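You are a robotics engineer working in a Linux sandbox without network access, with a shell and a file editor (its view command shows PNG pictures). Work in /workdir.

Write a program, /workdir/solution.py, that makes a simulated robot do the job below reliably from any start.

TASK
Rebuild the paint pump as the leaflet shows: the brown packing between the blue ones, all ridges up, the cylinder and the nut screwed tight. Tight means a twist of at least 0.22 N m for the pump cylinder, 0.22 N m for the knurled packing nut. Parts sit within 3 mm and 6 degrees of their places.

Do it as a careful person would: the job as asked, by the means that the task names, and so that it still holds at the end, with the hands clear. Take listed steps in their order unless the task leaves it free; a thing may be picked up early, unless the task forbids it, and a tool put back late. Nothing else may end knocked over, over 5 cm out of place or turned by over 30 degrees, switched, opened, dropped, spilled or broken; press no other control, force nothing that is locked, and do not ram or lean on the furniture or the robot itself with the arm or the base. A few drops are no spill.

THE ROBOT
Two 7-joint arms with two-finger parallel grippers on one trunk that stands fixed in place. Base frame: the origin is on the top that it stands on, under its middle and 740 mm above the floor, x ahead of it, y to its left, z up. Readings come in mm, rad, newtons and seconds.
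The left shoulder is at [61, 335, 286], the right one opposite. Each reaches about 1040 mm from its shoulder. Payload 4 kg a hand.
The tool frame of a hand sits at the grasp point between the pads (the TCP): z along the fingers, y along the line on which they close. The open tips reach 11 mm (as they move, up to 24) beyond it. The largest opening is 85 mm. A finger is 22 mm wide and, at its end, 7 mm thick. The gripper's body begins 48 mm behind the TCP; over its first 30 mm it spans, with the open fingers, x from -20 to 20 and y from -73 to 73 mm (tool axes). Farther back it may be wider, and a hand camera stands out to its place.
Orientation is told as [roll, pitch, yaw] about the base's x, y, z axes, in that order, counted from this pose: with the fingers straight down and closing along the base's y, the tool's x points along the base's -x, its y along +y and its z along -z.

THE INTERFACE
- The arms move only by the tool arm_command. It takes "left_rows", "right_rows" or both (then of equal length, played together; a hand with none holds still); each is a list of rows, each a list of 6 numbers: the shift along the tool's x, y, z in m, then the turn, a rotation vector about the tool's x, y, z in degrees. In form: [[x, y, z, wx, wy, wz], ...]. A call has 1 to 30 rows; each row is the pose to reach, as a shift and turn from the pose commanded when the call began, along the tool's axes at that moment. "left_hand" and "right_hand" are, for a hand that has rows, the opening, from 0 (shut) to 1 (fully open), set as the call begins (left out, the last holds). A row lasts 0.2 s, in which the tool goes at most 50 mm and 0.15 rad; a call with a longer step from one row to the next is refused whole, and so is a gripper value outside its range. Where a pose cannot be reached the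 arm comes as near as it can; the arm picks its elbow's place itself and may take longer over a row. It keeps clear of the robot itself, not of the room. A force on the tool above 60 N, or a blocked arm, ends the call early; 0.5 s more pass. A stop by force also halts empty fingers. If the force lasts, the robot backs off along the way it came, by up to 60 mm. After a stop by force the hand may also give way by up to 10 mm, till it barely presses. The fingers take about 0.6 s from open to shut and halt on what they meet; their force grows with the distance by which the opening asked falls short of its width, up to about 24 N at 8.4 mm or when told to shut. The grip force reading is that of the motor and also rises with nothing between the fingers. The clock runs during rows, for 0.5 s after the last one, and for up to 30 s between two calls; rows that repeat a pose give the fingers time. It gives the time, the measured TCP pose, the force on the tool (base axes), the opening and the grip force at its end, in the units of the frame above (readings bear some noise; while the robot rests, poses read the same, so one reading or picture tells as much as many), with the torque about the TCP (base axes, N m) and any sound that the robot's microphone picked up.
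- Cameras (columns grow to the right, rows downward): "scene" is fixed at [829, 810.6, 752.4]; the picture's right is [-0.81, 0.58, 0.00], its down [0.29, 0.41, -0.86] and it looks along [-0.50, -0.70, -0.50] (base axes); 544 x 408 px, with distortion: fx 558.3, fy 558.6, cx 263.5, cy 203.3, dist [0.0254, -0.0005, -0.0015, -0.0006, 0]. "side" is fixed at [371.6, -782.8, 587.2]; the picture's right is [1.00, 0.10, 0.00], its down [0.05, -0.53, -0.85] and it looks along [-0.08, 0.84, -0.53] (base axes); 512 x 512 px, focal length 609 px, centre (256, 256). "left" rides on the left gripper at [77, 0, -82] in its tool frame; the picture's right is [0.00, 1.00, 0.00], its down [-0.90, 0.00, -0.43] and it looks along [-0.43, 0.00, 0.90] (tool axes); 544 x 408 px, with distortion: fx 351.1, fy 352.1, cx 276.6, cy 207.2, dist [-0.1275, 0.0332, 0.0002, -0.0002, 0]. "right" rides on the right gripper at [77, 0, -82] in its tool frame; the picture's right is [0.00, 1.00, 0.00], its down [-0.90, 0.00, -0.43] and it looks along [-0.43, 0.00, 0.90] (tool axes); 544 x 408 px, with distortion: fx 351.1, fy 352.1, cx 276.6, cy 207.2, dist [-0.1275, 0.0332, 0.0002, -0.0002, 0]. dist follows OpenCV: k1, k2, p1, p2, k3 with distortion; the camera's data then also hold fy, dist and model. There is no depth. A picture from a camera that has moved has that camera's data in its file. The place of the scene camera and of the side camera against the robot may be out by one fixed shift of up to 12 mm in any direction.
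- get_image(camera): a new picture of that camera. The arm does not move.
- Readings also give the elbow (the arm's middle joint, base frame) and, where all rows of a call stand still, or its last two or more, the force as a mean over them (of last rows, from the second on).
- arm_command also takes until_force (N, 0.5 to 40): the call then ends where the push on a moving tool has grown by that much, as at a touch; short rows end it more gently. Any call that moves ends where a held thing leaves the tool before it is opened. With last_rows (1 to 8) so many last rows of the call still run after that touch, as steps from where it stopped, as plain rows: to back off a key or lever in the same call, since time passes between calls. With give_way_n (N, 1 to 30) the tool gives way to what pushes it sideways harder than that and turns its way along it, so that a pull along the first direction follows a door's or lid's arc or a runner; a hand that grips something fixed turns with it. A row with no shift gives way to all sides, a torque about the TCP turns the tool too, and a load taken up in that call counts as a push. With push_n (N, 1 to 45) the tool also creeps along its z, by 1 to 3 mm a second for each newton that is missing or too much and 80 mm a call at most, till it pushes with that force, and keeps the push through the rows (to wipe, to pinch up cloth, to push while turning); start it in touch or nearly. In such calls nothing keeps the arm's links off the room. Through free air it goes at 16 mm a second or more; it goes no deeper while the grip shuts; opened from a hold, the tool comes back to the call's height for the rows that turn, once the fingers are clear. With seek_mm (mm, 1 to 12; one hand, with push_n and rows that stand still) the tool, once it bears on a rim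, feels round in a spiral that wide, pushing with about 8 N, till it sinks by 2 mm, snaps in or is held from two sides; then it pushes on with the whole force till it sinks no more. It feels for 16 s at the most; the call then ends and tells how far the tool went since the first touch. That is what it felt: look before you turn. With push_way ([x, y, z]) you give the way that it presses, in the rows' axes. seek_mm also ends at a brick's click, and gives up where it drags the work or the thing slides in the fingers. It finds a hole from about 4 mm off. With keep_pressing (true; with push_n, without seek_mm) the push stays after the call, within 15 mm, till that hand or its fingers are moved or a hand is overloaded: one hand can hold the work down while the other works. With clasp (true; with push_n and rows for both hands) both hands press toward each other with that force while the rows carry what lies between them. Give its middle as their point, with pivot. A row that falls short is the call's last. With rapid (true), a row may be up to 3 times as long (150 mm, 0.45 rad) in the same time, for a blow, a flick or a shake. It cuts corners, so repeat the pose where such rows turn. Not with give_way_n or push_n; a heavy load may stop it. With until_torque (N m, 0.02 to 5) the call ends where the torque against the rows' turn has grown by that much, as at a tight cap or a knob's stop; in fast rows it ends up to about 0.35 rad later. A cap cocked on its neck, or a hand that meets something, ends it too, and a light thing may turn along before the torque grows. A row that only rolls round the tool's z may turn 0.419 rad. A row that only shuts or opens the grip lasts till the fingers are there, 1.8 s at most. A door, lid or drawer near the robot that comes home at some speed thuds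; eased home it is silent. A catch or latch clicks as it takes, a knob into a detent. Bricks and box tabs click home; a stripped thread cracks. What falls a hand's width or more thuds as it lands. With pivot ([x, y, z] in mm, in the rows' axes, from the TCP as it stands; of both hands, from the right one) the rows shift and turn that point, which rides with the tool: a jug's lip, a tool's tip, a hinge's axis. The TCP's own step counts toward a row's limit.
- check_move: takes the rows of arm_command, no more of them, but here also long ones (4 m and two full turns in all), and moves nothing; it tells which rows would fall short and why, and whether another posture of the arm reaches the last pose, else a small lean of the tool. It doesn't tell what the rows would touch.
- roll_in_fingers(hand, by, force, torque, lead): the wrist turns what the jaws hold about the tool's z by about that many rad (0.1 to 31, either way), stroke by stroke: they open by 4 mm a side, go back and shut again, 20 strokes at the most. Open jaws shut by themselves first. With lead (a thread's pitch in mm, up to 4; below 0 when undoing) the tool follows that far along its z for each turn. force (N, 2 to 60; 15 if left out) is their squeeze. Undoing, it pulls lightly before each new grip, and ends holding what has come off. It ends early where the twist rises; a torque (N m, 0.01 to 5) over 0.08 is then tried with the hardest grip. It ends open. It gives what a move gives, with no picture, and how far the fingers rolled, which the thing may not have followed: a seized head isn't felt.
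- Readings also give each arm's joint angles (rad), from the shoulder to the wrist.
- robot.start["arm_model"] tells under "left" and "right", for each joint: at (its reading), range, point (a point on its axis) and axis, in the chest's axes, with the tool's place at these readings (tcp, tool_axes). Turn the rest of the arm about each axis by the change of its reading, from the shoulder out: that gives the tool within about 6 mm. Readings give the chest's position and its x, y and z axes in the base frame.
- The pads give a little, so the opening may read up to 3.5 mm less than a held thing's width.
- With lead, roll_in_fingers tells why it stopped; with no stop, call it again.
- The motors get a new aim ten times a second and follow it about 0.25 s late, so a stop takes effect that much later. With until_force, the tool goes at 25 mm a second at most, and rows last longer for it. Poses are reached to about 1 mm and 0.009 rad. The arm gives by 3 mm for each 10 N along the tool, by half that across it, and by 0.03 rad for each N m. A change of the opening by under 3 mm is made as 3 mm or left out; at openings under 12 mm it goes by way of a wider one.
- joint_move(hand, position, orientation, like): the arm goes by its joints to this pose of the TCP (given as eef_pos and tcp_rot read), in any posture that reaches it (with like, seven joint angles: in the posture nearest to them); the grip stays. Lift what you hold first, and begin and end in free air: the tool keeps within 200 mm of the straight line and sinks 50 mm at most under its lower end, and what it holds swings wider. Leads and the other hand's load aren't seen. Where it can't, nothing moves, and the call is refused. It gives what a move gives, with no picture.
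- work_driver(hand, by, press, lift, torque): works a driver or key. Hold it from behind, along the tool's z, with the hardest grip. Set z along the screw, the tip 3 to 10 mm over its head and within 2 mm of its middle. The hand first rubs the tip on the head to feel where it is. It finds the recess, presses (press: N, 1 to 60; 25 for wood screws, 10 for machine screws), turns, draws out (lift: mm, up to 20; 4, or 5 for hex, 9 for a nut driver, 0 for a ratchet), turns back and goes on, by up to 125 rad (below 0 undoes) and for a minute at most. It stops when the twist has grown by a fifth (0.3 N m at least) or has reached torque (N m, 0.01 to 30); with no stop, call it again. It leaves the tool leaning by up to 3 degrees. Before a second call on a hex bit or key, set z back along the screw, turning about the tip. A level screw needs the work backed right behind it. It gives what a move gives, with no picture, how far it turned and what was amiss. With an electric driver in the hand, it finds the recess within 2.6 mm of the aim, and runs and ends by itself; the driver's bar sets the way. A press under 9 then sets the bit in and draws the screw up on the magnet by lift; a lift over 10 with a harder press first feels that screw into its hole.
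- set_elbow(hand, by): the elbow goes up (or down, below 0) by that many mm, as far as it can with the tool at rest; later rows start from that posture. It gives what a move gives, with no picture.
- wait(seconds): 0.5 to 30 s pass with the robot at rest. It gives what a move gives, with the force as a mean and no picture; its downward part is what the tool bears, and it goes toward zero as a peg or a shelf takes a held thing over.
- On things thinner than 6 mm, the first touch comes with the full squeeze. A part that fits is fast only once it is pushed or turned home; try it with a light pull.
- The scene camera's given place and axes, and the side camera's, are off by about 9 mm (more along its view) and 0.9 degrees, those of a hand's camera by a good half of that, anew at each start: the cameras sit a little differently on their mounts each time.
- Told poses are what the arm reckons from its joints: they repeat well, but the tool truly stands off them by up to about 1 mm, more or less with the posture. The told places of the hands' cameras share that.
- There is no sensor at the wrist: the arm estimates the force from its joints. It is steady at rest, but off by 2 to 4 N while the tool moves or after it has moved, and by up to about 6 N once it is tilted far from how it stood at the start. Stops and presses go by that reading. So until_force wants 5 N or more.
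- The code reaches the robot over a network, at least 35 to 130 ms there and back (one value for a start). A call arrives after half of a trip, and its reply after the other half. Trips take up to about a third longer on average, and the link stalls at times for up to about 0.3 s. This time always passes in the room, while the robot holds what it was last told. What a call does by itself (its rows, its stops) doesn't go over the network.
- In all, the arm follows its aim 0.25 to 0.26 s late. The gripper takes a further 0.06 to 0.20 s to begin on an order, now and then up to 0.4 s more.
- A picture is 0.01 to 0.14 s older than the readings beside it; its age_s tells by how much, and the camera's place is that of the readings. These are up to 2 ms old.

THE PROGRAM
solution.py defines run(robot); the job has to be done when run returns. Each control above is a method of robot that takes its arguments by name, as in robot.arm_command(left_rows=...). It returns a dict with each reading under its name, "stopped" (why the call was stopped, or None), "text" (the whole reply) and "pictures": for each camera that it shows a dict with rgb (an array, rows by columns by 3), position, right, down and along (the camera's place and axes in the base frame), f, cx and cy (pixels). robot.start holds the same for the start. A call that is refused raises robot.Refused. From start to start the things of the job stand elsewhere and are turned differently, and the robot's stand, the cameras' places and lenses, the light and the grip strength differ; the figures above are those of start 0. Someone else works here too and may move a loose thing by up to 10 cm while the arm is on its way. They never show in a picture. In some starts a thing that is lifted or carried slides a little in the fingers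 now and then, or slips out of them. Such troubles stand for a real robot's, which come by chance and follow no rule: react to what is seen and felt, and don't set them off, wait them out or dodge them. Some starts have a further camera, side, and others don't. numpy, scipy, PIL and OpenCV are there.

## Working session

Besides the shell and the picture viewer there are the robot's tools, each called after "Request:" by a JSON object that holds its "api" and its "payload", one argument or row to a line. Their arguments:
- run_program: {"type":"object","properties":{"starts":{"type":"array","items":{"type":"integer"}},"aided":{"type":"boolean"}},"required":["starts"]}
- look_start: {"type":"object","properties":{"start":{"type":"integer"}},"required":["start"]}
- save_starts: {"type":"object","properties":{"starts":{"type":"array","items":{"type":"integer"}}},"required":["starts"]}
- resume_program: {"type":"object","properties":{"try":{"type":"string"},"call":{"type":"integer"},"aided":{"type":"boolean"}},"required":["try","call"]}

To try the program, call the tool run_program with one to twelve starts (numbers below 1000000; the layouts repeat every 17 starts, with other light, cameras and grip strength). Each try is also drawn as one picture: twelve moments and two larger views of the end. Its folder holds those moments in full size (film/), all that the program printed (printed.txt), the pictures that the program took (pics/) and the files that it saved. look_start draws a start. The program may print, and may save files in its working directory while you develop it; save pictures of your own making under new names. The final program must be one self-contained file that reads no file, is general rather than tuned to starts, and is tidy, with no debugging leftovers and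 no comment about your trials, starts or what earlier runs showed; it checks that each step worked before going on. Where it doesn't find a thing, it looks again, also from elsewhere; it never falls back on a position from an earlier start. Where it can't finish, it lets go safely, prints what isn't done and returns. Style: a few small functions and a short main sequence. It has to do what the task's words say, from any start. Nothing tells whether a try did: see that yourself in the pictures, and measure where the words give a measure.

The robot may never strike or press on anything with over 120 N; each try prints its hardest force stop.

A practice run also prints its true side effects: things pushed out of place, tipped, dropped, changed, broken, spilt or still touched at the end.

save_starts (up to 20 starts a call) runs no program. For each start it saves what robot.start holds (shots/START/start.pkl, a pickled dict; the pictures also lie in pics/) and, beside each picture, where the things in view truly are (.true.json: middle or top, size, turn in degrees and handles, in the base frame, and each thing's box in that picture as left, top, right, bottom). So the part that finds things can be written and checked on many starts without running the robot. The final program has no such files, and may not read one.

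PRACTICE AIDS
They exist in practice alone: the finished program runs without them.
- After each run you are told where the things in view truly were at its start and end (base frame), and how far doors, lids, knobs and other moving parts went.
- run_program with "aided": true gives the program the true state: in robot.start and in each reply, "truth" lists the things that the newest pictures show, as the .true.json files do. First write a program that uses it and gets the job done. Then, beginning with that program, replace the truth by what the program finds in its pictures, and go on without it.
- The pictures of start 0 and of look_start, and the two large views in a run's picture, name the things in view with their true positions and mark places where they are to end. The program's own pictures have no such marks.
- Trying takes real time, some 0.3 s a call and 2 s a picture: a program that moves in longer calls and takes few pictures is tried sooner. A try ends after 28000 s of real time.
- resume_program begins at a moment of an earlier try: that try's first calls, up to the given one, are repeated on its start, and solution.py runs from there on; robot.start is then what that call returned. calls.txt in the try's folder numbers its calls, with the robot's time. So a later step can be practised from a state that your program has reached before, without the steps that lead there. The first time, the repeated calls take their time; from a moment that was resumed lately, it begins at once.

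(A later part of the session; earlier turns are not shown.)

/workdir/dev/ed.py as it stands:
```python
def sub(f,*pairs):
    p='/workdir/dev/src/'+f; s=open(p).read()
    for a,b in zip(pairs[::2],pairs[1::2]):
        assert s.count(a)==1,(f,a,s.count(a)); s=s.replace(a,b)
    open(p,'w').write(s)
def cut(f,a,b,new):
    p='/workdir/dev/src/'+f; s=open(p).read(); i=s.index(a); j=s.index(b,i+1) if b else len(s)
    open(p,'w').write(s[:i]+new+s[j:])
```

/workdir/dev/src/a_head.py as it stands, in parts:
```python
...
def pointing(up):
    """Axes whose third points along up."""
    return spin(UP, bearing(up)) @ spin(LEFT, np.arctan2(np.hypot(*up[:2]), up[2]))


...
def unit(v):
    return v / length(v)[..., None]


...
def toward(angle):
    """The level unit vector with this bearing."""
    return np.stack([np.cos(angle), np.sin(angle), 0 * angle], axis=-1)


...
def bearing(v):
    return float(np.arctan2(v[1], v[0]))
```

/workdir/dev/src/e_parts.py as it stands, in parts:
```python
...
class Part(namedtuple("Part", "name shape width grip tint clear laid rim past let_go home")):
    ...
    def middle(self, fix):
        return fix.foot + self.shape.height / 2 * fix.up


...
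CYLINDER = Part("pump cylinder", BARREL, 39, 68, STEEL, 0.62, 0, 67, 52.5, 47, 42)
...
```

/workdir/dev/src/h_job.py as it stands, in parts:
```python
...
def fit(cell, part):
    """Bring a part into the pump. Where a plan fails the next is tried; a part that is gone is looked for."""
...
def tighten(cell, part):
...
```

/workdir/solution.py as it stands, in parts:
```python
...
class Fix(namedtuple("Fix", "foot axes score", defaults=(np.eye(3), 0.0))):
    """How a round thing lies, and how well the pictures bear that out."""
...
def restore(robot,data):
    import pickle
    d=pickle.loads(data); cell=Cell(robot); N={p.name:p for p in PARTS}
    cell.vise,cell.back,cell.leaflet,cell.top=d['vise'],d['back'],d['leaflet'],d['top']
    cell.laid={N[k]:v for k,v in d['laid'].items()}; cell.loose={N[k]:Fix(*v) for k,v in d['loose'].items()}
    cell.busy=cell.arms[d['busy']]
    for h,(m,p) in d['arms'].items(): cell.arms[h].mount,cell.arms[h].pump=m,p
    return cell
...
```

```bash
cd /workdir && wc -l dev/src/*.py && cat dev/src/h_job.py
```

```text
   92 dev/src/a_head.py
  240 dev/src/b_vision.py
   96 dev/src/c_arm.py
  121 dev/src/d_plan.py
   49 dev/src/e_parts.py
  205 dev/src/f_cell.py
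  376 dev/src/g_survey.py
  361 dev/src/h_job.py
 1540 total


# ---------------------------------------------------------------- picking and placing

LEANS = (0.0, -0.12, 0.12, -0.24, 0.24, 0.36, -0.36, 0.5)
STEEP_LEANS = (-1.05, -0.9, -0.75, -0.5, -0.25, 0.0, 0.25, 0.5, 0.7)  # for parts that have fallen over
FEELING = np.vstack([np.zeros((2, 3)), 1.1 * toward(circle(6)), 2.2 * toward(circle(8))])  # offsets to try


def load_of(part, foot, up):
    radius, height = part.shape.radius, part.shape.height
    inset = min(0.6 * radius, height / 2)
    return Load(foot, up, foot + (inset - part.slack) * up, foot + (height - inset) * up, radius, 30 if part is NUT else part.width)


def grasp_of(part, lie, axes):
    """The load that a hand with these axes takes up: just over the low corner of leaning pads,
    and with the fingertips clear of the bench or the board."""
    slope, middle = axes[2, 0], part.middle(lie)
    floor = np.clip(lie.foot[2] - part.shape.depth(lie.up), 0, BOARD_TOP)
    corner = max(middle[2] - 8 if lie.tilt else lie.foot[2] + part.grip, floor + 0.5)
    inset = 0.7 / max(abs(slope), 0.7 / 11)
    tips = tip_reach(part.width) * UP - np.sign(slope) * (11 - inset) * AHEAD
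    return load_of(part, tips + (lie.foot - at(middle, corner + inset * abs(slope))) @ axes, lie.up @ axes)


def upright_lean(load):
    """The lean of the hand at which its load stands upright."""
    return np.arctan2(-load.up[0], -load.up[2])


def way_down(part, foot, load, axes):
    """Poses from well over a place down to where the load's foot is there."""
    grasp = foot - axes @ load.foot
    close = grasp + (part.slack + 20) * UP
    return [(close - share * 85 * axes[:, 2], axes) for share in (1, 0.66, 0.33, 0)] + [(grasp, axes)]


def place_way(part, pump, load, axes):
    """Poses from over the pump down to where a part is let go."""
    return [(at(pump, z) - axes @ load.foot, axes) for z in (part.rim + part.slack + 25, part.let_go)]


def grasps(arm, part, lean, sides, alone=False):
    """The stances over a part from which an arm can take it, and the load that it then has."""
    def way(axes):
        return way_down(part, lie.foot, grasp_of(part, lie, axes), axes)

    def snags(axes):
        """The cost of fingers that meet a board, close where they did in vain, or close askew."""
        half, tip = part.opening / 2, tip_reach(part.opening)
        tips = product((-13, -4, 4, 13), (-half - 9, 1 - half, half - 1, half + 9), (tip, tip - 8, tip - 16))
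        tips = way(axes)[-1][0] + np.array(list(tips)) @ axes.T
        return np.maximum(arm.cell.floor(tips) - tips[:, 2], 0).sum() + 8 * (axes[:, 1] @ arm.cell.missed) ** 2 + 140 * (axes[:, 1] @ lie.up) ** 2

    lie = arm.cell.loose[part]
    load = grasp_of(part, lie, hand_axes(sides[0], lean))
    stances = arm.stances(arm.space(part.opening, load, [part], alone), way, [lean], sides)
    return ranked(s._replace(cost=s.cost + snags(s.axes)) for s in stances), load


def plans(cell, part):
    """The arms, leans and sides with which an upright part can be both taken and fitted, the best first."""
    found = []
    for lean, arm in product(LEANS, cell.arms.values()):
        picks, load = grasps(arm, part, lean, SIDES, alone=True)
        space = arm.space(part.opening, load, [part, HOUSING], alone=True)
        places = picks and arm.stances(space, lambda axes: place_way(part, cell.vise, load, axes), [lean])
        if places:
            cost = (30 if part is SEAT else 16) * abs(lean) + (arm is not cell.busy) + picks[0].cost + places[0].cost
            found.append((cost, arm, lean, SIDES, place))
    return [plan[1:] for plan in sorted(found, key=lambda plan: plan[0])]


def righting_lean(part, load):
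    """The lean at which to set a load down, and how far from upright that leaves it:
    so that it topples onto its foot, or else on its side."""
    goal = upright_lean(load)
    new = np.clip(goal, -1.1, 0.87)
    if abs(goal - new) > np.arctan2(part.shape.radius - 2, part.shape.height / 2):
        new = np.clip(goal - np.sign(goal) * np.pi / 2, -1.1, 0.87)
    return new, abs(goal - new)


def righting_plans(cell, part):
    """The arms, leans and sides with which a fallen part can be taken and turned toward upright, the best first."""
    lie, found = cell.loose[part], []
    choices = bearing(lie.up) + np.add.outer([0, np.pi], [0, -0.3, 0.3]) if 0 < lie.tilt < 3 else [SIDES]
    for lean, arm, sides in product(STEEP_LEANS, cell.arms.values(), choices):
        picks, load = grasps(arm, part, lean, sides, alone=True)
        if picks:
            new, left = righting_lean(part, load)
            cost = 25 * left + 3 * (lean ** 2 + new ** 2) + (arm is not cell.busy) + picks[0].cost
            found.append((cost, arm, lean, sides, lay_down))
    return [plan[1:] for plan in sorted(found, key=lambda plan: plan[0])]


def choose(cell, part):
    """The plans for a part as it lies; where there are none, the fingers may come closer to low things."""
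    for margin in (8, 0):
        cell.margin = margin
        found = (not cell.loose[part].tilt and plans(cell, part)) or righting_plans(cell, part)
        if found:
            break
    return found


def spot(arm, part, reach):
    """Find a part close to where it is taken to be; gives the way down to it."""
    view, axes, lie = arm.look(), arm.aim[1], arm.cell.loose[part]
    fix = locate(view, part.shape.fallen if lie.tilt else part.shape, lie.foot, reach, axes=lie.axes)._replace(axes=lie.axes)
    if part is BALL and len(arm.cell.ceiling) < 2:
        arm.cell.ceiling.append(part.shape.mirrors(view, fix.foot))
    elif part is BALL:
        fix = find_ball([view], arm.cell.ceiling, lie.foot, reach, [lie.foot[2]])[0]
    note('spot', part.name, fix.foot, (fix.foot - lie.foot).round(1), round(fix.score, 2), round(likeness(view, part, fix.foot), 2))
    if fix.score < (0.35 if part is ROD else 0.45):
        raise Lost(f"the {part.name} is not where it was")
    arm.cell.loose[part] = fix
    return [tcp for tcp, _ in way_down(part, fix.foot, grasp_of(part, fix, axes), axes)]


def pick(arm, part):
    """From a stance over a part, take it and lift it."""
    arm.move(spot(arm, part, 12)[-2])
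    hover, *_, close, grasp = spot(arm, part, 3)
    arm.settle(grasp, step=5, until_force=9)
    lie = arm.cell.loose[part]
    load = load_of(part, (lie.foot - arm.tcp) @ arm.axes * [1, 0, 1], unit(lie.up @ arm.aim[1] * [1, 0, 1]))
    short = length(arm.tcp - grasp)
    if short < BOARD_TOP + 2:
        arm.grip(0, rows=4)
    if abs(arm.width + 0.5 - part.width) > 2.5:
        arm.cell.missed = arm.axes[:, 1]
        raise (NoWay if short > 3 else Lost)(f"the fingers missed the {part.name}")
    arm.load = load
    del arm.cell.loose[part]
    arm.move(close, step=6, hold=0)
    arm.move(hover)


def check_hold(arm, part):
    """See whether the held part has slid. The picture leaves its distance in doubt; things mostly slide down."""
    if part is BALL:
        return
    view, (radius, height) = arm.look(), part.shape.edges[0]
    foot = view.tcp + view.tool_axes @ arm.load.foot
    fix = locate(view, part.shape, foot - (part.slack / 2 - 2) * UP, 4, rise=part.slack / 2 + 2, lean=0.02)
    top = fix.foot + height * fix.up
    slide, ray, along = top - height * UP - foot, unit(top - view.eye), np.cross(view.tool_axes[:, 1], UP)
    slide -= np.clip(slide @ along / (ray @ along), -55 / radius, 55 / radius) * ray
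    note('inhand', part.name, arm.load.foot, slide @ view.tool_axes, np.degrees(fix.axes[:2, 2]).round(1), round(fix.score, 2))
    if fix.score < 0.35:
        raise NoWay(f"the {part.name} sits askew in the fingers")
    if length(slide) > 2.5:
        arm.load = load_of(part, arm.load.foot + slide @ view.tool_axes * [1, 0, 1], arm.load.up)


def place(arm, part):
    """Carry the held part to the pump and lower it, feeling for the way in."""
    def over(place, z):
        return at(place, z) - arm.aim[1] @ arm.load.foot

    def foot():
        return arm.tcp + arm.axes @ arm.load.foot

    check_hold(arm, part)
    space = arm.space(part.opening, without=[HOUSING])
    arm.travel(arm.stances(space, lambda axes: place_way(part, arm.pump, arm.load, axes), [upright_lean(arm.load)]))
    for offset in FEELING:
        if not offset.any():
            arm.move(place_way(part, arm.pump, arm.load, arm.aim[1])[0][0])
            check_hold(arm, part)
        if arm.settle(over(arm.pump + offset, part.rim + 3), step=5, until_force=9):
            arm.move(arm.aim[0] - (part.rim + 3 - part.let_go) * UP, step=2.5, until_force=6)
        if foot()[2] > part.past and part in STROKES:
            check_hold(arm, part)
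        note('lowered', part.name, foot() - at(arm.pump, 0), offset)
        if foot()[2] < part.past:
            return
        arm.move(over(foot(), max(part.rim, foot()[2]) + 3), step=10, hold=0)
    arm.move(over(arm.pump, part.rim + part.slack + 25))
    raise NoWay(f"the {part.name} does not go in")


def lay_down(arm, part):
    """Set the held part down on the bare bench, as near to upright as the hand can lean; failing that, below the hand."""
    def way(axes, spot):
        up, corners = axes @ arm.load.up, np.array([list(product(*box.T)) for box in hand_boxes(0)])
        under = (arm.load.foot - corners) @ axes[2]
        level = max(part.shape.depth(up), under[0].max() + 1.5, under[1:].max() + BOARD_TOP + 3)
        return way_down(part, at(spot - part.shape.height / 2 * up, level), arm.load, axes)

    lean, space = -np.arcsin(arm.aim[1][2, 0]), arm.space(part.opening)
    for new in (righting_lean(part, arm.load)[0], lean):
        with suppress(NoWay):
            axes = arm.travel(ranked(
                s._replace(cost=s.cost + rank + CHANCE.uniform(0, 4)) for rank, spot in enumerate(arm.cell.free_spots(arm.tcp))
                for s in arm.stances(space, lambda axes: way(axes, spot), [new]))).axes
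            arm.move(arm.tcp + 85 * axes[:, 2], until_force=9)
            break
    arm.move(at(arm.aim[0], way(arm.aim[1], arm.tcp)[-1][0][2]), step=4, until_force=6)


def transfer(part, arm, lean, sides, deliver):
    """Take a part and deliver it. However that ends, the hand is left empty and the part's last place is noted."""
    arm.other.park()
    arm.cell.busy = arm
    arm.grip(part.opening)
    arm.travel(grasps(arm, part, lean, sides)[0])
    try:
        pick(arm, part)
        deliver(arm, part)
    except NoWay:
        if arm.load is not NO_LOAD:
            lay_down(arm, part)
        raise
    finally:
        arm.cell.loose.setdefault(part, Fix(at(arm.tcp + arm.axes @ arm.load.foot, 0), pointing(arm.axes @ arm.load.up)))
        arm.withdraw(part.width + 9)


def roll_clear(cell, part):
    """Roll a part that lies on its side against something toward the open bench, under the ends of the shut fingers."""
    def room(way):
        return rod_gap(middle[None] + 20 * way, middle[None] + 20 * way + 30 * UP, 0, cell.obstacles([part]))[0]

    def way(axes):
        touch = middle + (part.width / 2 + tip_reach(0)) * -axes[:, 2] - 8 * away
        return [(touch - 60 * axes[:, 2], axes), (touch, axes), (touch + 36 * away, axes)]

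    lie = cell.loose[part]
    middle, away = part.middle(lie), max(toward(bearing(lie.up) + np.pi * np.array([-0.5, 0.5])), key=room)
    for arm in (cell.busy, cell.busy.other) if abs(lie.up[2]) < 0.3 else ():
        with suppress(NoWay):
            arm.other.park()
            arm.grip(0)
            space, sides = arm.space(without=[part]), bearing(away) + np.add.outer([0, np.pi], [0, -0.4, 0.4]).ravel()
            stances = [s._replace(cost=s.cost + 30 * lean ** 2) for lean in LEANS for s in arm.stances(space, way, [lean], sides)]
            touch, axes = way(arm.travel(ranked(stances)).axes)[1]
            if not arm.move(touch + 6 * axes[:, 2], step=5, until_force=6):
                arm.move(arm.tcp + 36 * away, step=3, push_n=8)
                cell.loose[part] = lie._replace(foot=lie.foot + 18 * away)
            note('rolled', part.name, away, arm.tcp - touch)
            arm.aim = arm.tcp, arm.axes
            arm.withdraw(0)
            break
    if cell.loose[part] is lie:
        raise Lost(f"no hand can take the {part.name} where it seems to lie")


def seated(arm, part, level):
    """Whether a part is seen to sit in the pump at a height; in doubt it is looked at from other sides."""
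    foot, shape = at(arm.pump, level), SEAT_HOLE if part is SEAT else part.shape
    distance = 190 if part.rim < 100 and part is not CYLINDER else 210
    for view in views_round(arm, foot + shape.height * UP, distance, SLANTS if part is SEAT else OVERHEAD):
        note('inspect', part.name, locate(view, shape, foot, 3).foot - foot, round(view.match(shape, foot, 1)[0], 2), round(likeness(view, part, foot), 2))
        clear = max(part.clear, view.match(BARE_HOLE, foot, 1)[0] * (part is SEAT))
        if view.match(shape, foot, 1)[0] >= clear and (part.tint == STEEL or likeness(view, part, foot) > 0.2):
            return True
    return False


def fit(cell, part):
    """Bring a part into the pump. Where a plan fails the next is tried; a part that is gone is looked for."""
    level, failed, tried = part.home + THREAD_TRAVEL * (part in STROKES), 0, []
    cell.missed, cell.deadline = np.zeros(3), cell.state["clock"] + 1200
    for _ in range(16):
        lie = cell.loose[part]
        try:
            choices = choose(cell, part)
            if choices:
                transfer(part, *choices[failed % len(choices)])
            else:
                roll_clear(cell, part)
        except NoWay as trouble:
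            print(f"Trying another way: {trouble}.")
            failed += 1
            if cell.loose[part] is lie:
                continue
        except (Lost, Slipped) as trouble:
            print(f"Looking again: {trouble}.")
            if isinstance(trouble, Lost):
                tried.append(part.middle(lie))
        if apart(cell.loose[part].foot, cell.vise) < 45:
            cell.top = max(cell.top, level + part.shape.height)
            if seated(cell.busy, part, level):
                del cell.loose[part]
                return
        search(cell, part, tried)
    raise Trouble(f"the {part.name} can't be brought into the pump")


# ---------------------------------------------------------------- screwing

STROKES = {CYLINDER: 9, NUT: 7}  # to run them down their threads
STROKE, THREAD_TRAVEL, PITCH, TORQUE = 2.8, 6.3, 2, 0.28


def stroke(arm, opening):
    """Grip, turn clockwise while following the thread down, let go and turn back."""
    tcp, axes = arm.aim
    arm.through([arm.aim] * 3 + [(tcp - UP, axes @ spin(UP, a)) for a in [*np.linspace(0, STROKE, 8), STROKE]], 0)
    turn = bearing(arm.aim[1][:, 0] @ axes)
    arm.through([arm.aim] * 2 + [(tcp, axes @ spin(UP, a)) for a in np.linspace(turn, 0, 8)], opening)


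def twist(arm, axes):
    """Turn on with the hardest grip, which holds better at some angles; tells whether the twist reached TORQUE."""
    for angle in (1.0, 1.13, 1.26):
        arm.move(arm.aim[0], axes @ spin(UP, angle))
        reply = arm.call("roll_in_fingers", hand=arm.hand, by=0.5, force=30, lead=PITCH, torque=TORQUE)
        arm.aim = arm.tcp, arm.axes
        if "rose to the torque" in reply["text"]:
            return True
    return False


def screw(arm, part):
    """Run a part down its thread; tells whether it got tight."""
    def way(axes):
        return [(tcp + 70 * UP, axes)] + [(tcp, axes @ spin(UP, angle)) for angle in np.linspace(0, STROKE, 8)]

    tcp = at(arm.pump, part.home + part.grip + tip_reach(part.width))
    arm.grip(part.opening)
    axes = arm.travel(arm.stances(arm.space(without=[HOUSING]), way)).axes
    try:
        for more, strokes in enumerate((STROKES[part], 2, 4)):
            arm.settle(tcp, axes=axes, step=20, opening=part.opening)
            for _ in range(strokes):
                stroke(arm, part.opening)
            if twist(arm, axes @ spin(UP, 0.045 * more)):
                return True
        return False
    finally:
        arm.withdraw(part.opening)


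def tighten(cell, part):
    for arm in (cell.busy, cell.busy.other):
        with suppress(NoWay):
            arm.other.park()
            cell.busy = arm
            if screw(arm, part) and seated(arm, part, part.home):
                return
    raise Trouble(f"the {part.name} is not both down and tight")


def run(robot):
    cell, done = Cell(robot), 0
    try:
        survey(cell)
        for done, part in enumerate(PARTS):
            fit(cell, part)
            if part in STROKES:
                tighten(cell, part)
        print("The pump is rebuilt.")
    except (Trouble, robot.Refused) as trouble:
        print(f"Stopped: {trouble}. Not done: {', '.join(part.name for part in PARTS[done:])}.")
    for arm in cell.arms.values():
        arm.park()
```

```bash
cd /workdir && python3 - <<'E'
import sys; sys.path.insert(0,'dev')
from ed import sub
sub('h_job.py', """    middle, away = part.middle(lie), max(toward(bearing(lie.up) + np.pi * np.array([-0.5, 0.5])), key=room)
""", """    middle = part.middle(lie)
    away = max(toward(bearing(lie.up) + np.pi * np.array([-0.5, 0.5])), key=room)
""")
E
cat dev/mkres.sh; cat > /tmp/res1.py <<'E'
def run(robot):
    cell=restore(robot,_DATA)
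    up=unit(np.array([-0.67,0.74,-0.05]))
    cell.loose[CYLINDER]=Fix(np.array([-29.5,-67.2,22.66])-52*up,pointing(up))
    fit(cell,CYLINDER)
    tighten(cell,CYLINDER)
E
dev/mkres.sh runs/037_start42/cell_04_127.pkl < /tmp/res1.py; python3 -c "import ast;ast.parse(open('solution.py').read())"; cat dev/src/a_head.py dev/src/e_parts.py dev/src/f_cell.py
```

```text
#!/bin/bash
# mkres.sh CELLPKL < code : dev build that can restore a cell
cd /workdir; (cat dev/x_resume.py; python3 -c "print('_DATA='+repr(open('$1','rb').read()))"; cat -) | ./mk.sh dev
"""Rebuild the paint pump in the leaflet's order. Lengths are in mm, angles in rad."""
from collections import namedtuple
from contextlib import suppress
from functools import cached_property
from itertools import islice, product

import cv2
import numpy as np
from scipy.ndimage import gaussian_filter1d
from scipy.optimize import least_squares
from scipy.spatial.transform import Rotation

AHEAD, LEFT, UP = np.eye(3)
DOWN = np.diag([-1.0, 1.0, -1.0])  # the tool's axes at roll = pitch = yaw = 0
CHANCE = np.random.default_rng(0)


class Trouble(Exception):
    """A step that could not be done."""


class NoWay(Trouble):
    """An arm can't get to a place."""


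class Lost(Trouble):
    """A part is not where it was taken to be."""


class Slipped(Trouble):
    """A part has left the fingers."""


def turned(vector):
    return Rotation.from_rotvec(vector).as_matrix()


def spin(axis, angle):
    return turned(np.multiply.outer(angle, axis))


def pointing(up):
    """Axes whose third points along up."""
    return spin(UP, bearing(up)) @ spin(LEFT, np.arctan2(np.hypot(*up[:2]), up[2]))


def wrap(angle):
    return (angle + np.pi) % (2 * np.pi) - np.pi


def length(v):
    return np.linalg.norm(v, axis=-1)


def unit(v):
    return v / length(v)[..., None]


def circle(n):
    """n angles all round."""
    return np.linspace(0, 2 * np.pi, int(n), endpoint=False)


def toward(angle):
    """The level unit vector with this bearing."""
    return np.stack([np.cos(angle), np.sin(angle), 0 * angle], axis=-1)


def at(place, z):
    """The point at height z over a place."""
    return np.array([place[0], place[1], z], float)


def grid(middle, reach, step):
    """A level square of points round middle."""
    steps = np.arange(-reach, reach, step)
    return middle + steps[:, None, None] * LEFT + steps[:, None] * AHEAD


def peaks(score, least):
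    """Where a map has its local maxima, the highest first."""
    found = np.argwhere((score == cv2.dilate(score, np.ones((9, 9)))) & (score > least))
    return sorted(map(tuple, found), key=lambda peak: -score[peak])


def apart(a, b):
    """Distance in plan."""
    return float(np.hypot(a[0] - b[0], a[1] - b[1]))


def bearing(v):
    return float(np.arctan2(v[1], v[0]))


# ---------------------------------------------------------------- the parts

def ring(inner, height, edges=(2, 1, 3)):
    return Shape([(inner, 0), (13.87, 0), (13.87, height), (inner, height)], edges)


HOUSING = Shape([(6.25, 10), (25.7, 10), (25.7, 37.3), (18, 38), (17.9, 54.2), (14.7, 53.3), (14.6, 38.5), (6.25, 38.5)],
                [4, 2, 5, 7])
CAGE = Shape([(9.15, 0), (13.85, 0), (13.85, 23), (9.15, 23), (0, 22.9), (0, 20), (9.15, 20)], [2, 1, 3], [(13.85, 1, 22)])
BARREL = Shape([(20, 0), (24.6, 0), (24.6, 15), (19.5, 20.5), (19.5, 84), (17.9, 86), (17.9, 104), (15.3, 104),
                (14.5, 103), (14.5, 80), (11, 78), (11, 20), (20, 20)], [6, 2, 3, 4])
PISTON = Shape([(0, 0), (10, 0), (10, 16), (6.8, 16), (6.8, 119.7), (5, 122), (0, 122)], [5, 2, 4])
CAP = Shape([(20, 0), (25, 0), (25, 18), (15, 19), (15, 26), (8.2, 26), (8.2, 16), (20, 16)], [2, 1, 4, 5])
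SEAT_HOLE, BARE_HOLE = ring(5.3, 5.7, [3]), ring(6.25, 0.5, [3])
STEEL, BLACK, COBALT, GOLD = (0.06, 0.12), None, (-0.35, -0.42), (0.27, 1.0)  # log of red/green and of green/blue


class Part(namedtuple("Part", "name shape width grip tint clear laid rim past let_go home")):
    """width: between the fingers; grip: the fingertips' height over its foot; clear: the least score of its
    outline in the pump. The rest are heights of its foot: where it is laid out, first meets the pump,
    is past all that could catch it, is let go, and belongs."""

    opening = property(lambda self: self.width + 13)
    slack = property(lambda self: self.shape.height - self.grip)  # how far it can slide before it falls

    def middle(self, fix):
        return fix.foot + self.shape.height / 2 * fix.up


SEAT = Part("valve seat", ring(5.3, 5.7, (2, 1)), 27.5, 0.3, STEEL, 0.55, 19, 54, 55.5, 52, 38)
BALL = Part("valve ball", MirrorBall(8), 16, 4.5, STEEL, 0.7, 18, 54, 53, 51, 41)
GUIDE = Part("ball guide", CAGE, 27.5, 14, (0.5, 0.9), 0.6, 9, 57, 48, 44, 44)
SEAL = Part("black seal", Torus(23.6, 4), 47, -1, BLACK, 0.55, 19, 67, 43, 39, 38)
CYLINDER = Part("pump cylinder", BARREL, 39, 68, STEEL, 0.62, 0, 67, 52.5, 47, 42)
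ROD = Part("piston rod", PISTON, 13.6, 95, STEEL, 0.3, 9, 146, 77, 72, 72)
GREEN = Part("green gland", ring(7.4, 4), 27.5, -2, (-0.5, 0.58), 0, 19, 194, 185, 153, 124.5)
BLUE = Part("lower blue packing", ring(7.4, 3.6), 27.5, -2, COBALT, 0, 19, 194, 185, 153, 129)
BROWN = Part("brown packing", ring(7.4, 3.6), 27.5, -2, (0.44, 0.52), 0, 19, 194, 185, 153, 133.5)
TOP_BLUE = Part("upper blue packing", ring(7.4, 3.6), 27.5, -2, COBALT, 0, 19, 194, 185, 153, 138)
BRASS = Part("brass gland", ring(7.4, 7), 27.5, -1, GOLD, 0.4, 19, 194, 185, 153, 142.5)
NUT = Part("packing nut", CAP, 50, 7, GOLD, 0.55, 0, 194, 147, 140, 137)
PARTS = [SEAT, BALL, GUIDE, SEAL, CYLINDER, ROD, GREEN, BLUE, BROWN, TOP_BLUE, BRASS, NUT]

# The pegs and sockets of the two boards.
BOARDS = [{SEAT: (70, 0), BALL: (0, 0), GUIDE: (-70, 0), SEAL: (45, 68), ROD: (-45, 70)},
          {GREEN: (65, 0), BLUE: (-65, 70), BROWN: (0, 0), TOP_BLUE: (0, 70), BRASS: (65, 70)}]
BOARD_TOP = 9


# ---------------------------------------------------------------- the robot at its bench

class Arm:
    def __init__(self, cell, hand):
        self.cell, self.hand = cell, hand
        self.aim = self.tcp, self.axes  # the pose last commanded
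        self.mount = np.zeros(6)  # the error of the camera's mount
        self.pump = None  # the pump's axis as this arm's own camera and joints tell it
        self.load = NO_LOAD

    def reading(self, name):
        return np.array(self.cell.state[f"{self.hand}_{name}"], float)

    tcp = property(lambda self: self.reading("eef_pos"))
    joints = property(lambda self: self.reading("joint angles"))
    width = property(lambda self: float(self.reading("gripper_width")))
    axes = property(lambda self: Rotation.from_euler("xyz", self.reading("tcp_rot")).as_matrix() @ DOWN)
    other = property(lambda self: self.cell.arms["left" if self.hand == "right" else "right"])

    def call(self, control, **arguments):
        reply = self.cell.state = getattr(self.cell.robot, control)(**arguments)
        if self.width < self.load.width - 5:
            self.load, self.aim = NO_LOAD, (self.tcp, self.axes)
            raise Slipped(f"the part slipped out of the {self.hand} hand")
        return reply

    def space(self, width=None, load=None, without=(), alone=False):
        mate = arm_beads(self.other.hand, self.other.joints)[:1 if alone else None]
        return Space(self.hand, self.cell.obstacles(without), mate, self.cell.vise, self.cell.back, width or self.width, load or self.load)

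    def stances(self, space, way, leans=(0.0,), sides=SIDES):
        """The stances for the poses that way gives for the hand's axes, the easiest first."""
        return ranked(space.stance(way(hand_axes(side, lean)), self.joints) for lean in leans for side in sides)

    def travel(self, stances):
        """Go by the joints, round all that is in the way, to the first stance that can be reached."""
        for stance in stances[:4]:
            for _ in range(3):
                start = self.joints
                for route in islice(self.space().routes(start, stance.joints), 4):
                    if all(self.swing(q, *skeleton(self.hand, q)[2:]) for q in route[:-1]) and \
                            self.swing(stance.joints, stance.tcp, stance.axes):
                        return stance
                    if length(self.joints - start) > 0.05:
                        break
                if length(self.joints - start) <= 0.05:
                    break
        raise NoWay(f"the {self.hand} arm finds no clear way")

    def swing(self, joints, tcp, axes, retreat=True):
        """Go to a posture; tells whether the arm got there. Where it meets something, it goes back and gives up."""
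        origin = self.joints, self.tcp, self.axes
        try:
            reply = self.call("joint_move", hand=self.hand, position=tcp.tolist(), like=joints.tolist(),
                              orientation=Rotation.from_matrix(axes @ DOWN).as_euler("xyz").tolist())
        except self.cell.robot.Refused:
            return False
        there = not reply["stopped"] and length(self.tcp - tcp) < 4
        self.aim = (tcp, axes) if there else (self.tcp, self.axes)
        if reply["stopped"] and retreat:
            self.swing(*origin, retreat=False)
            raise NoWay(f"the {self.hand} arm meets something")
        return there

    def through(self, poses, opening=None, **options):
        """Play poses, one to a row; tells whether the call ran to its end."""
        tcp, axes = self.aim
        options[f"{self.hand}_rows"] = [
            [*(p - tcp) @ axes / 1000, *Rotation.from_matrix(axes.T @ a).as_rotvec(degrees=True)] for p, a in poses]
        if opening is not None:
            options[f"{self.hand}_hand"] = float(np.clip(opening / 85, 0, 1))
        try:
            reply = self.call("arm_command", **options)
        except self.cell.robot.Refused as refusal:
            raise NoWay(f"the {self.hand} arm is refused a move") from refusal
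        short = "out of reach" in reply["text"]
        self.aim = (self.tcp, self.axes) if short or reply["stopped"] else poses[-1]
        if short and length(self.tcp - poses[-1][0]) > 2.5:
            raise NoWay(f"the {self.hand} arm falls short")
        return not reply["stopped"]

    def move(self, tcp, axes=None, step=30.0, hold=1, **options):
        """Go in a straight line, step mm a row, and rest for hold rows."""
        here, now = self.aim
        turn = np.zeros(3) if axes is None else Rotation.from_matrix(axes @ now.T).as_rotvec()
        n = min(int(max(length(tcp - here) / step, length(turn) / 0.13)) + 1, 30 - hold)
        shares = np.minimum(np.arange(1, n + hold + 1) / n, 1)
        return self.through([(here + s * (tcp - here), turned(s * turn) @ now) for s in shares], **options)

    def settle(self, tcp, within=0.6, **options):
        """Move, and correct what is left in plan."""
        if not self.move(tcp, **options):
            return False
        for _ in range(4):
            if apart(self.tcp, tcp) < within:
                break
            self.move(self.aim[0] + 0.7 * (tcp - self.tcp))
        return True

    def grip(self, opening, rows=3):
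        self.through([self.aim] * rows, opening)

    def withdraw(self, opening):
        """Open the fingers and draw them back."""
        self.load = NO_LOAD
        with suppress(NoWay):
            self.grip(opening)
            self.move(self.aim[0] - 85 * self.aim[1][:, 2], step=20)

    def look(self):
        """A picture from the hand, with the fingers masked out."""
        view = View(self.cell.robot.get_image(camera=self.hand)["pictures"][self.hand])
        view.tcp, view.tool_axes = self.tcp, view.told[1] @ CAMERA_AXES.T
        view.told = view.tcp + view.tool_axes @ CAMERA, view.told[1]
        view.remount(self.mount)
        half, tip = self.width / 2, tip_reach(self.width)
        for side, (x, inner, outer, low, high) in product((-1, 1), (
                (11, half, half + 7, tip - 38, tip), (7, half + 5, half + 18, tip - 38, tip - 8), (20, half + 1, 75, -60, tip - 38))):
            corners = np.array(list(product((-x, x), (side * inner, side * outer), (low, high))))
            pixels = view.project(view.tcp + corners @ view.tool_axes.T)
            cv2.fillConvexPoly(view.free, cv2.convexHull(np.round(pixels).astype(np.int32)), 0)
        view.free = cv2.erode(view.free, np.ones((5, 5), np.uint8))
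        return view

    def viewpoints(self, point, distance, leans, sides, off=(0, 0)):
        """Stances with the camera at a distance from a point, which shows off its middle by off."""
        sight = CAMERA + distance * unit(CAMERA_AXES @ [*off, 1])
        return self.stances(self.space(), lambda axes: [(point - axes @ sight, axes)], leans, sides)

    def park(self):
        """Stand out of the other arm's way to the work that is left."""
        def nearness(joints):
            points = np.vstack(skeleton(self.hand, joints[None])[:3])
            return sum((max(room - min(apart(*pair) for pair in product(points, places)), 0) / 40) ** 2 for places, room in (
                ([self.cell.vise, *(lie.foot for lie in self.cell.loose.values())], 320), ([SHOULDER[self.other.hand]], 700)))

        if nearness(self.joints) > 1:
            space, stances = self.space(), []
            for radius, side in product((280, 380, 480), np.linspace(-1.8, 1.8, 13)):
                tcp = at(SHOULDER[self.hand] + radius * toward(side), 320)
                stances += self.stances(space, lambda axes: [(tcp, axes)], sides=side + np.array([-1.3, 0, 1.3]))[:1]
            better = [s for s in stances if nearness(s.joints) < 0.7 * nearness(self.joints) - 0.5]
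            with suppress(NoWay):
                self.travel(ranked(s._replace(cost=s.cost + nearness(s.joints)) for s in better))


class Cell:
    """The robot, and what it knows of the bench."""

    def __init__(self, robot):
        self.robot, self.state = robot, robot.start
        self.arms = {hand: Arm(self, hand) for hand in SHOULDER}
        self.vise, self.back = np.zeros(3), np.zeros(3)  # the housing's place, and the way to the wall
        self.leaflet = np.zeros((0, 4))
        self.laid = {}  # the feet of the parts as they were laid out
        self.loose = {}  # how the parts lie that are still to fit
        self.ceiling = []  # as the ball mirrored it in its socket
        self.missed = np.zeros(3)  # the line on which the fingers last closed in vain
        self.margin = 8  # round the things that lie low
        self.top = HOUSING.height  # of the pump so far
        self.deadline = np.inf  # for the search for a part
        self.busy = None  # the arm that worked last

    def obstacles(self, without=()):
        spheres = [TRUNK, self.leaflet + np.outer(self.leaflet[:, 2] < 100, [*self.back, 0]) * 2 * (8 - self.margin)]
        if HOUSING not in without:
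            along = np.cross(UP, self.back)
            spheres += [beads(self.vise + 20 * UP, at(self.vise, min(self.top, 146) - 14), 26),
                        beads(at(self.vise, 40), at(self.vise, self.top - 6), 9)]
            spheres += [beads(at(self.vise + d * self.back - w * along, z), at(self.vise + d * self.back + w * along, z), r)
                        for d, w, z, r in ((-52, 62, 2, 11), (52, 62, 2, 11), (-32, 38, 18, 17), (32, 38, 18, 17))]
        for part, lie in self.loose.items():
            if part not in without:
                radius, height = part.shape.radius, part.shape.height
                spheres.append(beads(lie.foot + (height - 0.8 * radius) * lie.up, lie.foot, radius))
        for part, foot in self.laid.items():
            if part.laid and all(apart(foot, lie.foot) > 35 for lie in self.loose.values()):
                spheres.append([*foot[:2], 6, 20])  # its empty peg
        spheres = np.vstack(spheres)
        spheres[(spheres[:, 2] < 30) & (spheres[:, 3] < 26), 3] += self.margin - 8
        return spheres

    def floor(self, points):
        """The height of what is under some points: the bench, a board or the vise's plate."""
        slabs = [(self.vise, self.back, (57, 70))]
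        for middle, end in ((BALL, SEAT), (BROWN, GREEN)):
            along = unit(at(self.laid[end] - self.laid[middle], 0))
            slabs.append((self.laid[middle] + 35 * np.cross(UP, along), along, (105, 70)))
        return BOARD_TOP * np.any([(np.abs((points - middle) @ np.c_[along, np.cross(UP, along)]) < half).all(axis=-1)
                                   for middle, along, half in slabs], axis=0)

    def free_spots(self, near):
        """Places on the bare bench between the things of the job, the roomiest and nearest first."""
        places = np.array([at(p, 0) for p in (self.vise, *SHOULDER.values(), *self.laid.values())])
        spots = CHANCE.dirichlet(np.full(len(places), 0.1), 1500) @ places
        boards = [[*foot[:2], 0, 55] for part, foot in self.laid.items() if part.laid]
        cramped = [[*shoulder[:2], 50, 170] for shoulder in SHOULDER.values()]
        room = rod_gap(spots + 20 * UP, spots + 100 * UP, 0, np.vstack([self.obstacles(), boards, cramped]))
        merit, chosen = np.minimum(room, 70) - 0.05 * length(spots - near), []
        while len(chosen) < 6:
            chosen.append(spots[merit.argmax()])
            merit -= 50 * (length(spots - chosen[-1]) < 50)
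        return chosen
```

Request:
{"api": "resume_program", "payload": {
  "try": "037_start42",
  "call": 161
}}

```text
start 42: the program ran to its end; ended at 1342 s after 214 calls; force stops 0; side effects: none; picture: runs/046_start42/film.png
truly, at the start (base frame, mm): valve seat middle [244.0, -208.0, 22.0], turned 93.0 degrees; valve ball middle [248.0, -278.0, 26.0], turned 93.0 degrees; ball guide middle [252.0, -348.0, 21.0], turned 93.0 degrees; black seal middle [178.0, -237.0, 21.0], turned 93.0 degrees; piston rod middle [181.0, -327.0, 70.0], turned 93.0 degrees; green gland middle [254.0, 257.0, 22.0], turned 93.0 degrees; blue packing middle [192.0, 124.0, 21.0], turned 93.0 degrees; brown packing middle [258.0, 193.0, 21.0], turned 93.0 degrees; blue packing middle [188.0, 189.0, 21.0], turned 93.0 degrees; brass gland middle [184.0, 254.0, 23.0], turned 93.0 degrees; pump cylinder middle [-8.0, -189.0, 52.0], turned 100.0 degrees; knurled packing nut middle [89.0, 56.0, 13.0], turned 72.0 degrees; packing board middle [223.0, 191.0, 11.0], turned 93.0 degrees; valve parts board middle [213.0, -280.0, 15.0], turned 93.0 degrees
truly, at the end (base frame, mm): ball guide middle [115.0, -70.0, 56.0], turned 49.0 degrees; black seal middle [115.0, -70.0, 40.0], turned 79.0 degrees; piston rod middle [181.0, -327.0, 70.0], turned 93.0 degrees; green gland middle [254.0, 257.0, 22.0], turned 93.0 degrees; blue packing middle [192.0, 124.0, 21.0], turned 93.0 degrees; brown packing middle [258.0, 193.0, 21.0], turned 93.0 degrees; blue packing middle [188.0, 189.0, 21.0], turned 93.0 degrees; brass gland middle [184.0, 254.0, 23.0], turned 93.0 degrees; pump cylinder middle [-149.0, -279.0, 21.0], turned -178.0 degrees; knurled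 packing nut middle [89.0, 56.0, 13.0], turned 72.0 degrees; valve parts board middle [214.0, -280.0, 15.0], turned 93.0 degrees
Looking again: the part slipped out of the left hand.
Traceback (most recent call last):
  File "solution.py", line 1598, in run
    try: _run(_Logged(robot))
         ~~~~^^^^^^^^^^^^^^^^
  File "solution.py", line 1556, in run
    fit(cell,CYLINDER)
    ~~~^^^^^^^^^^^^^^^
  File "solution.py", line 1595, in fit
    _fit(cell, part)
    ~~~~^^^^^^^^^^^^
  File "solution.py", line 1470, in fit
    search(cell, part, tried)
    ~~~~~~^^^^^^^^^^^^^^^^^^^
  File "solution.py", line 1177, in search
    raise Trouble(f"the {part.name} is not to be found")
<run_path>.Trouble: the pump cylinder is not to be found
```

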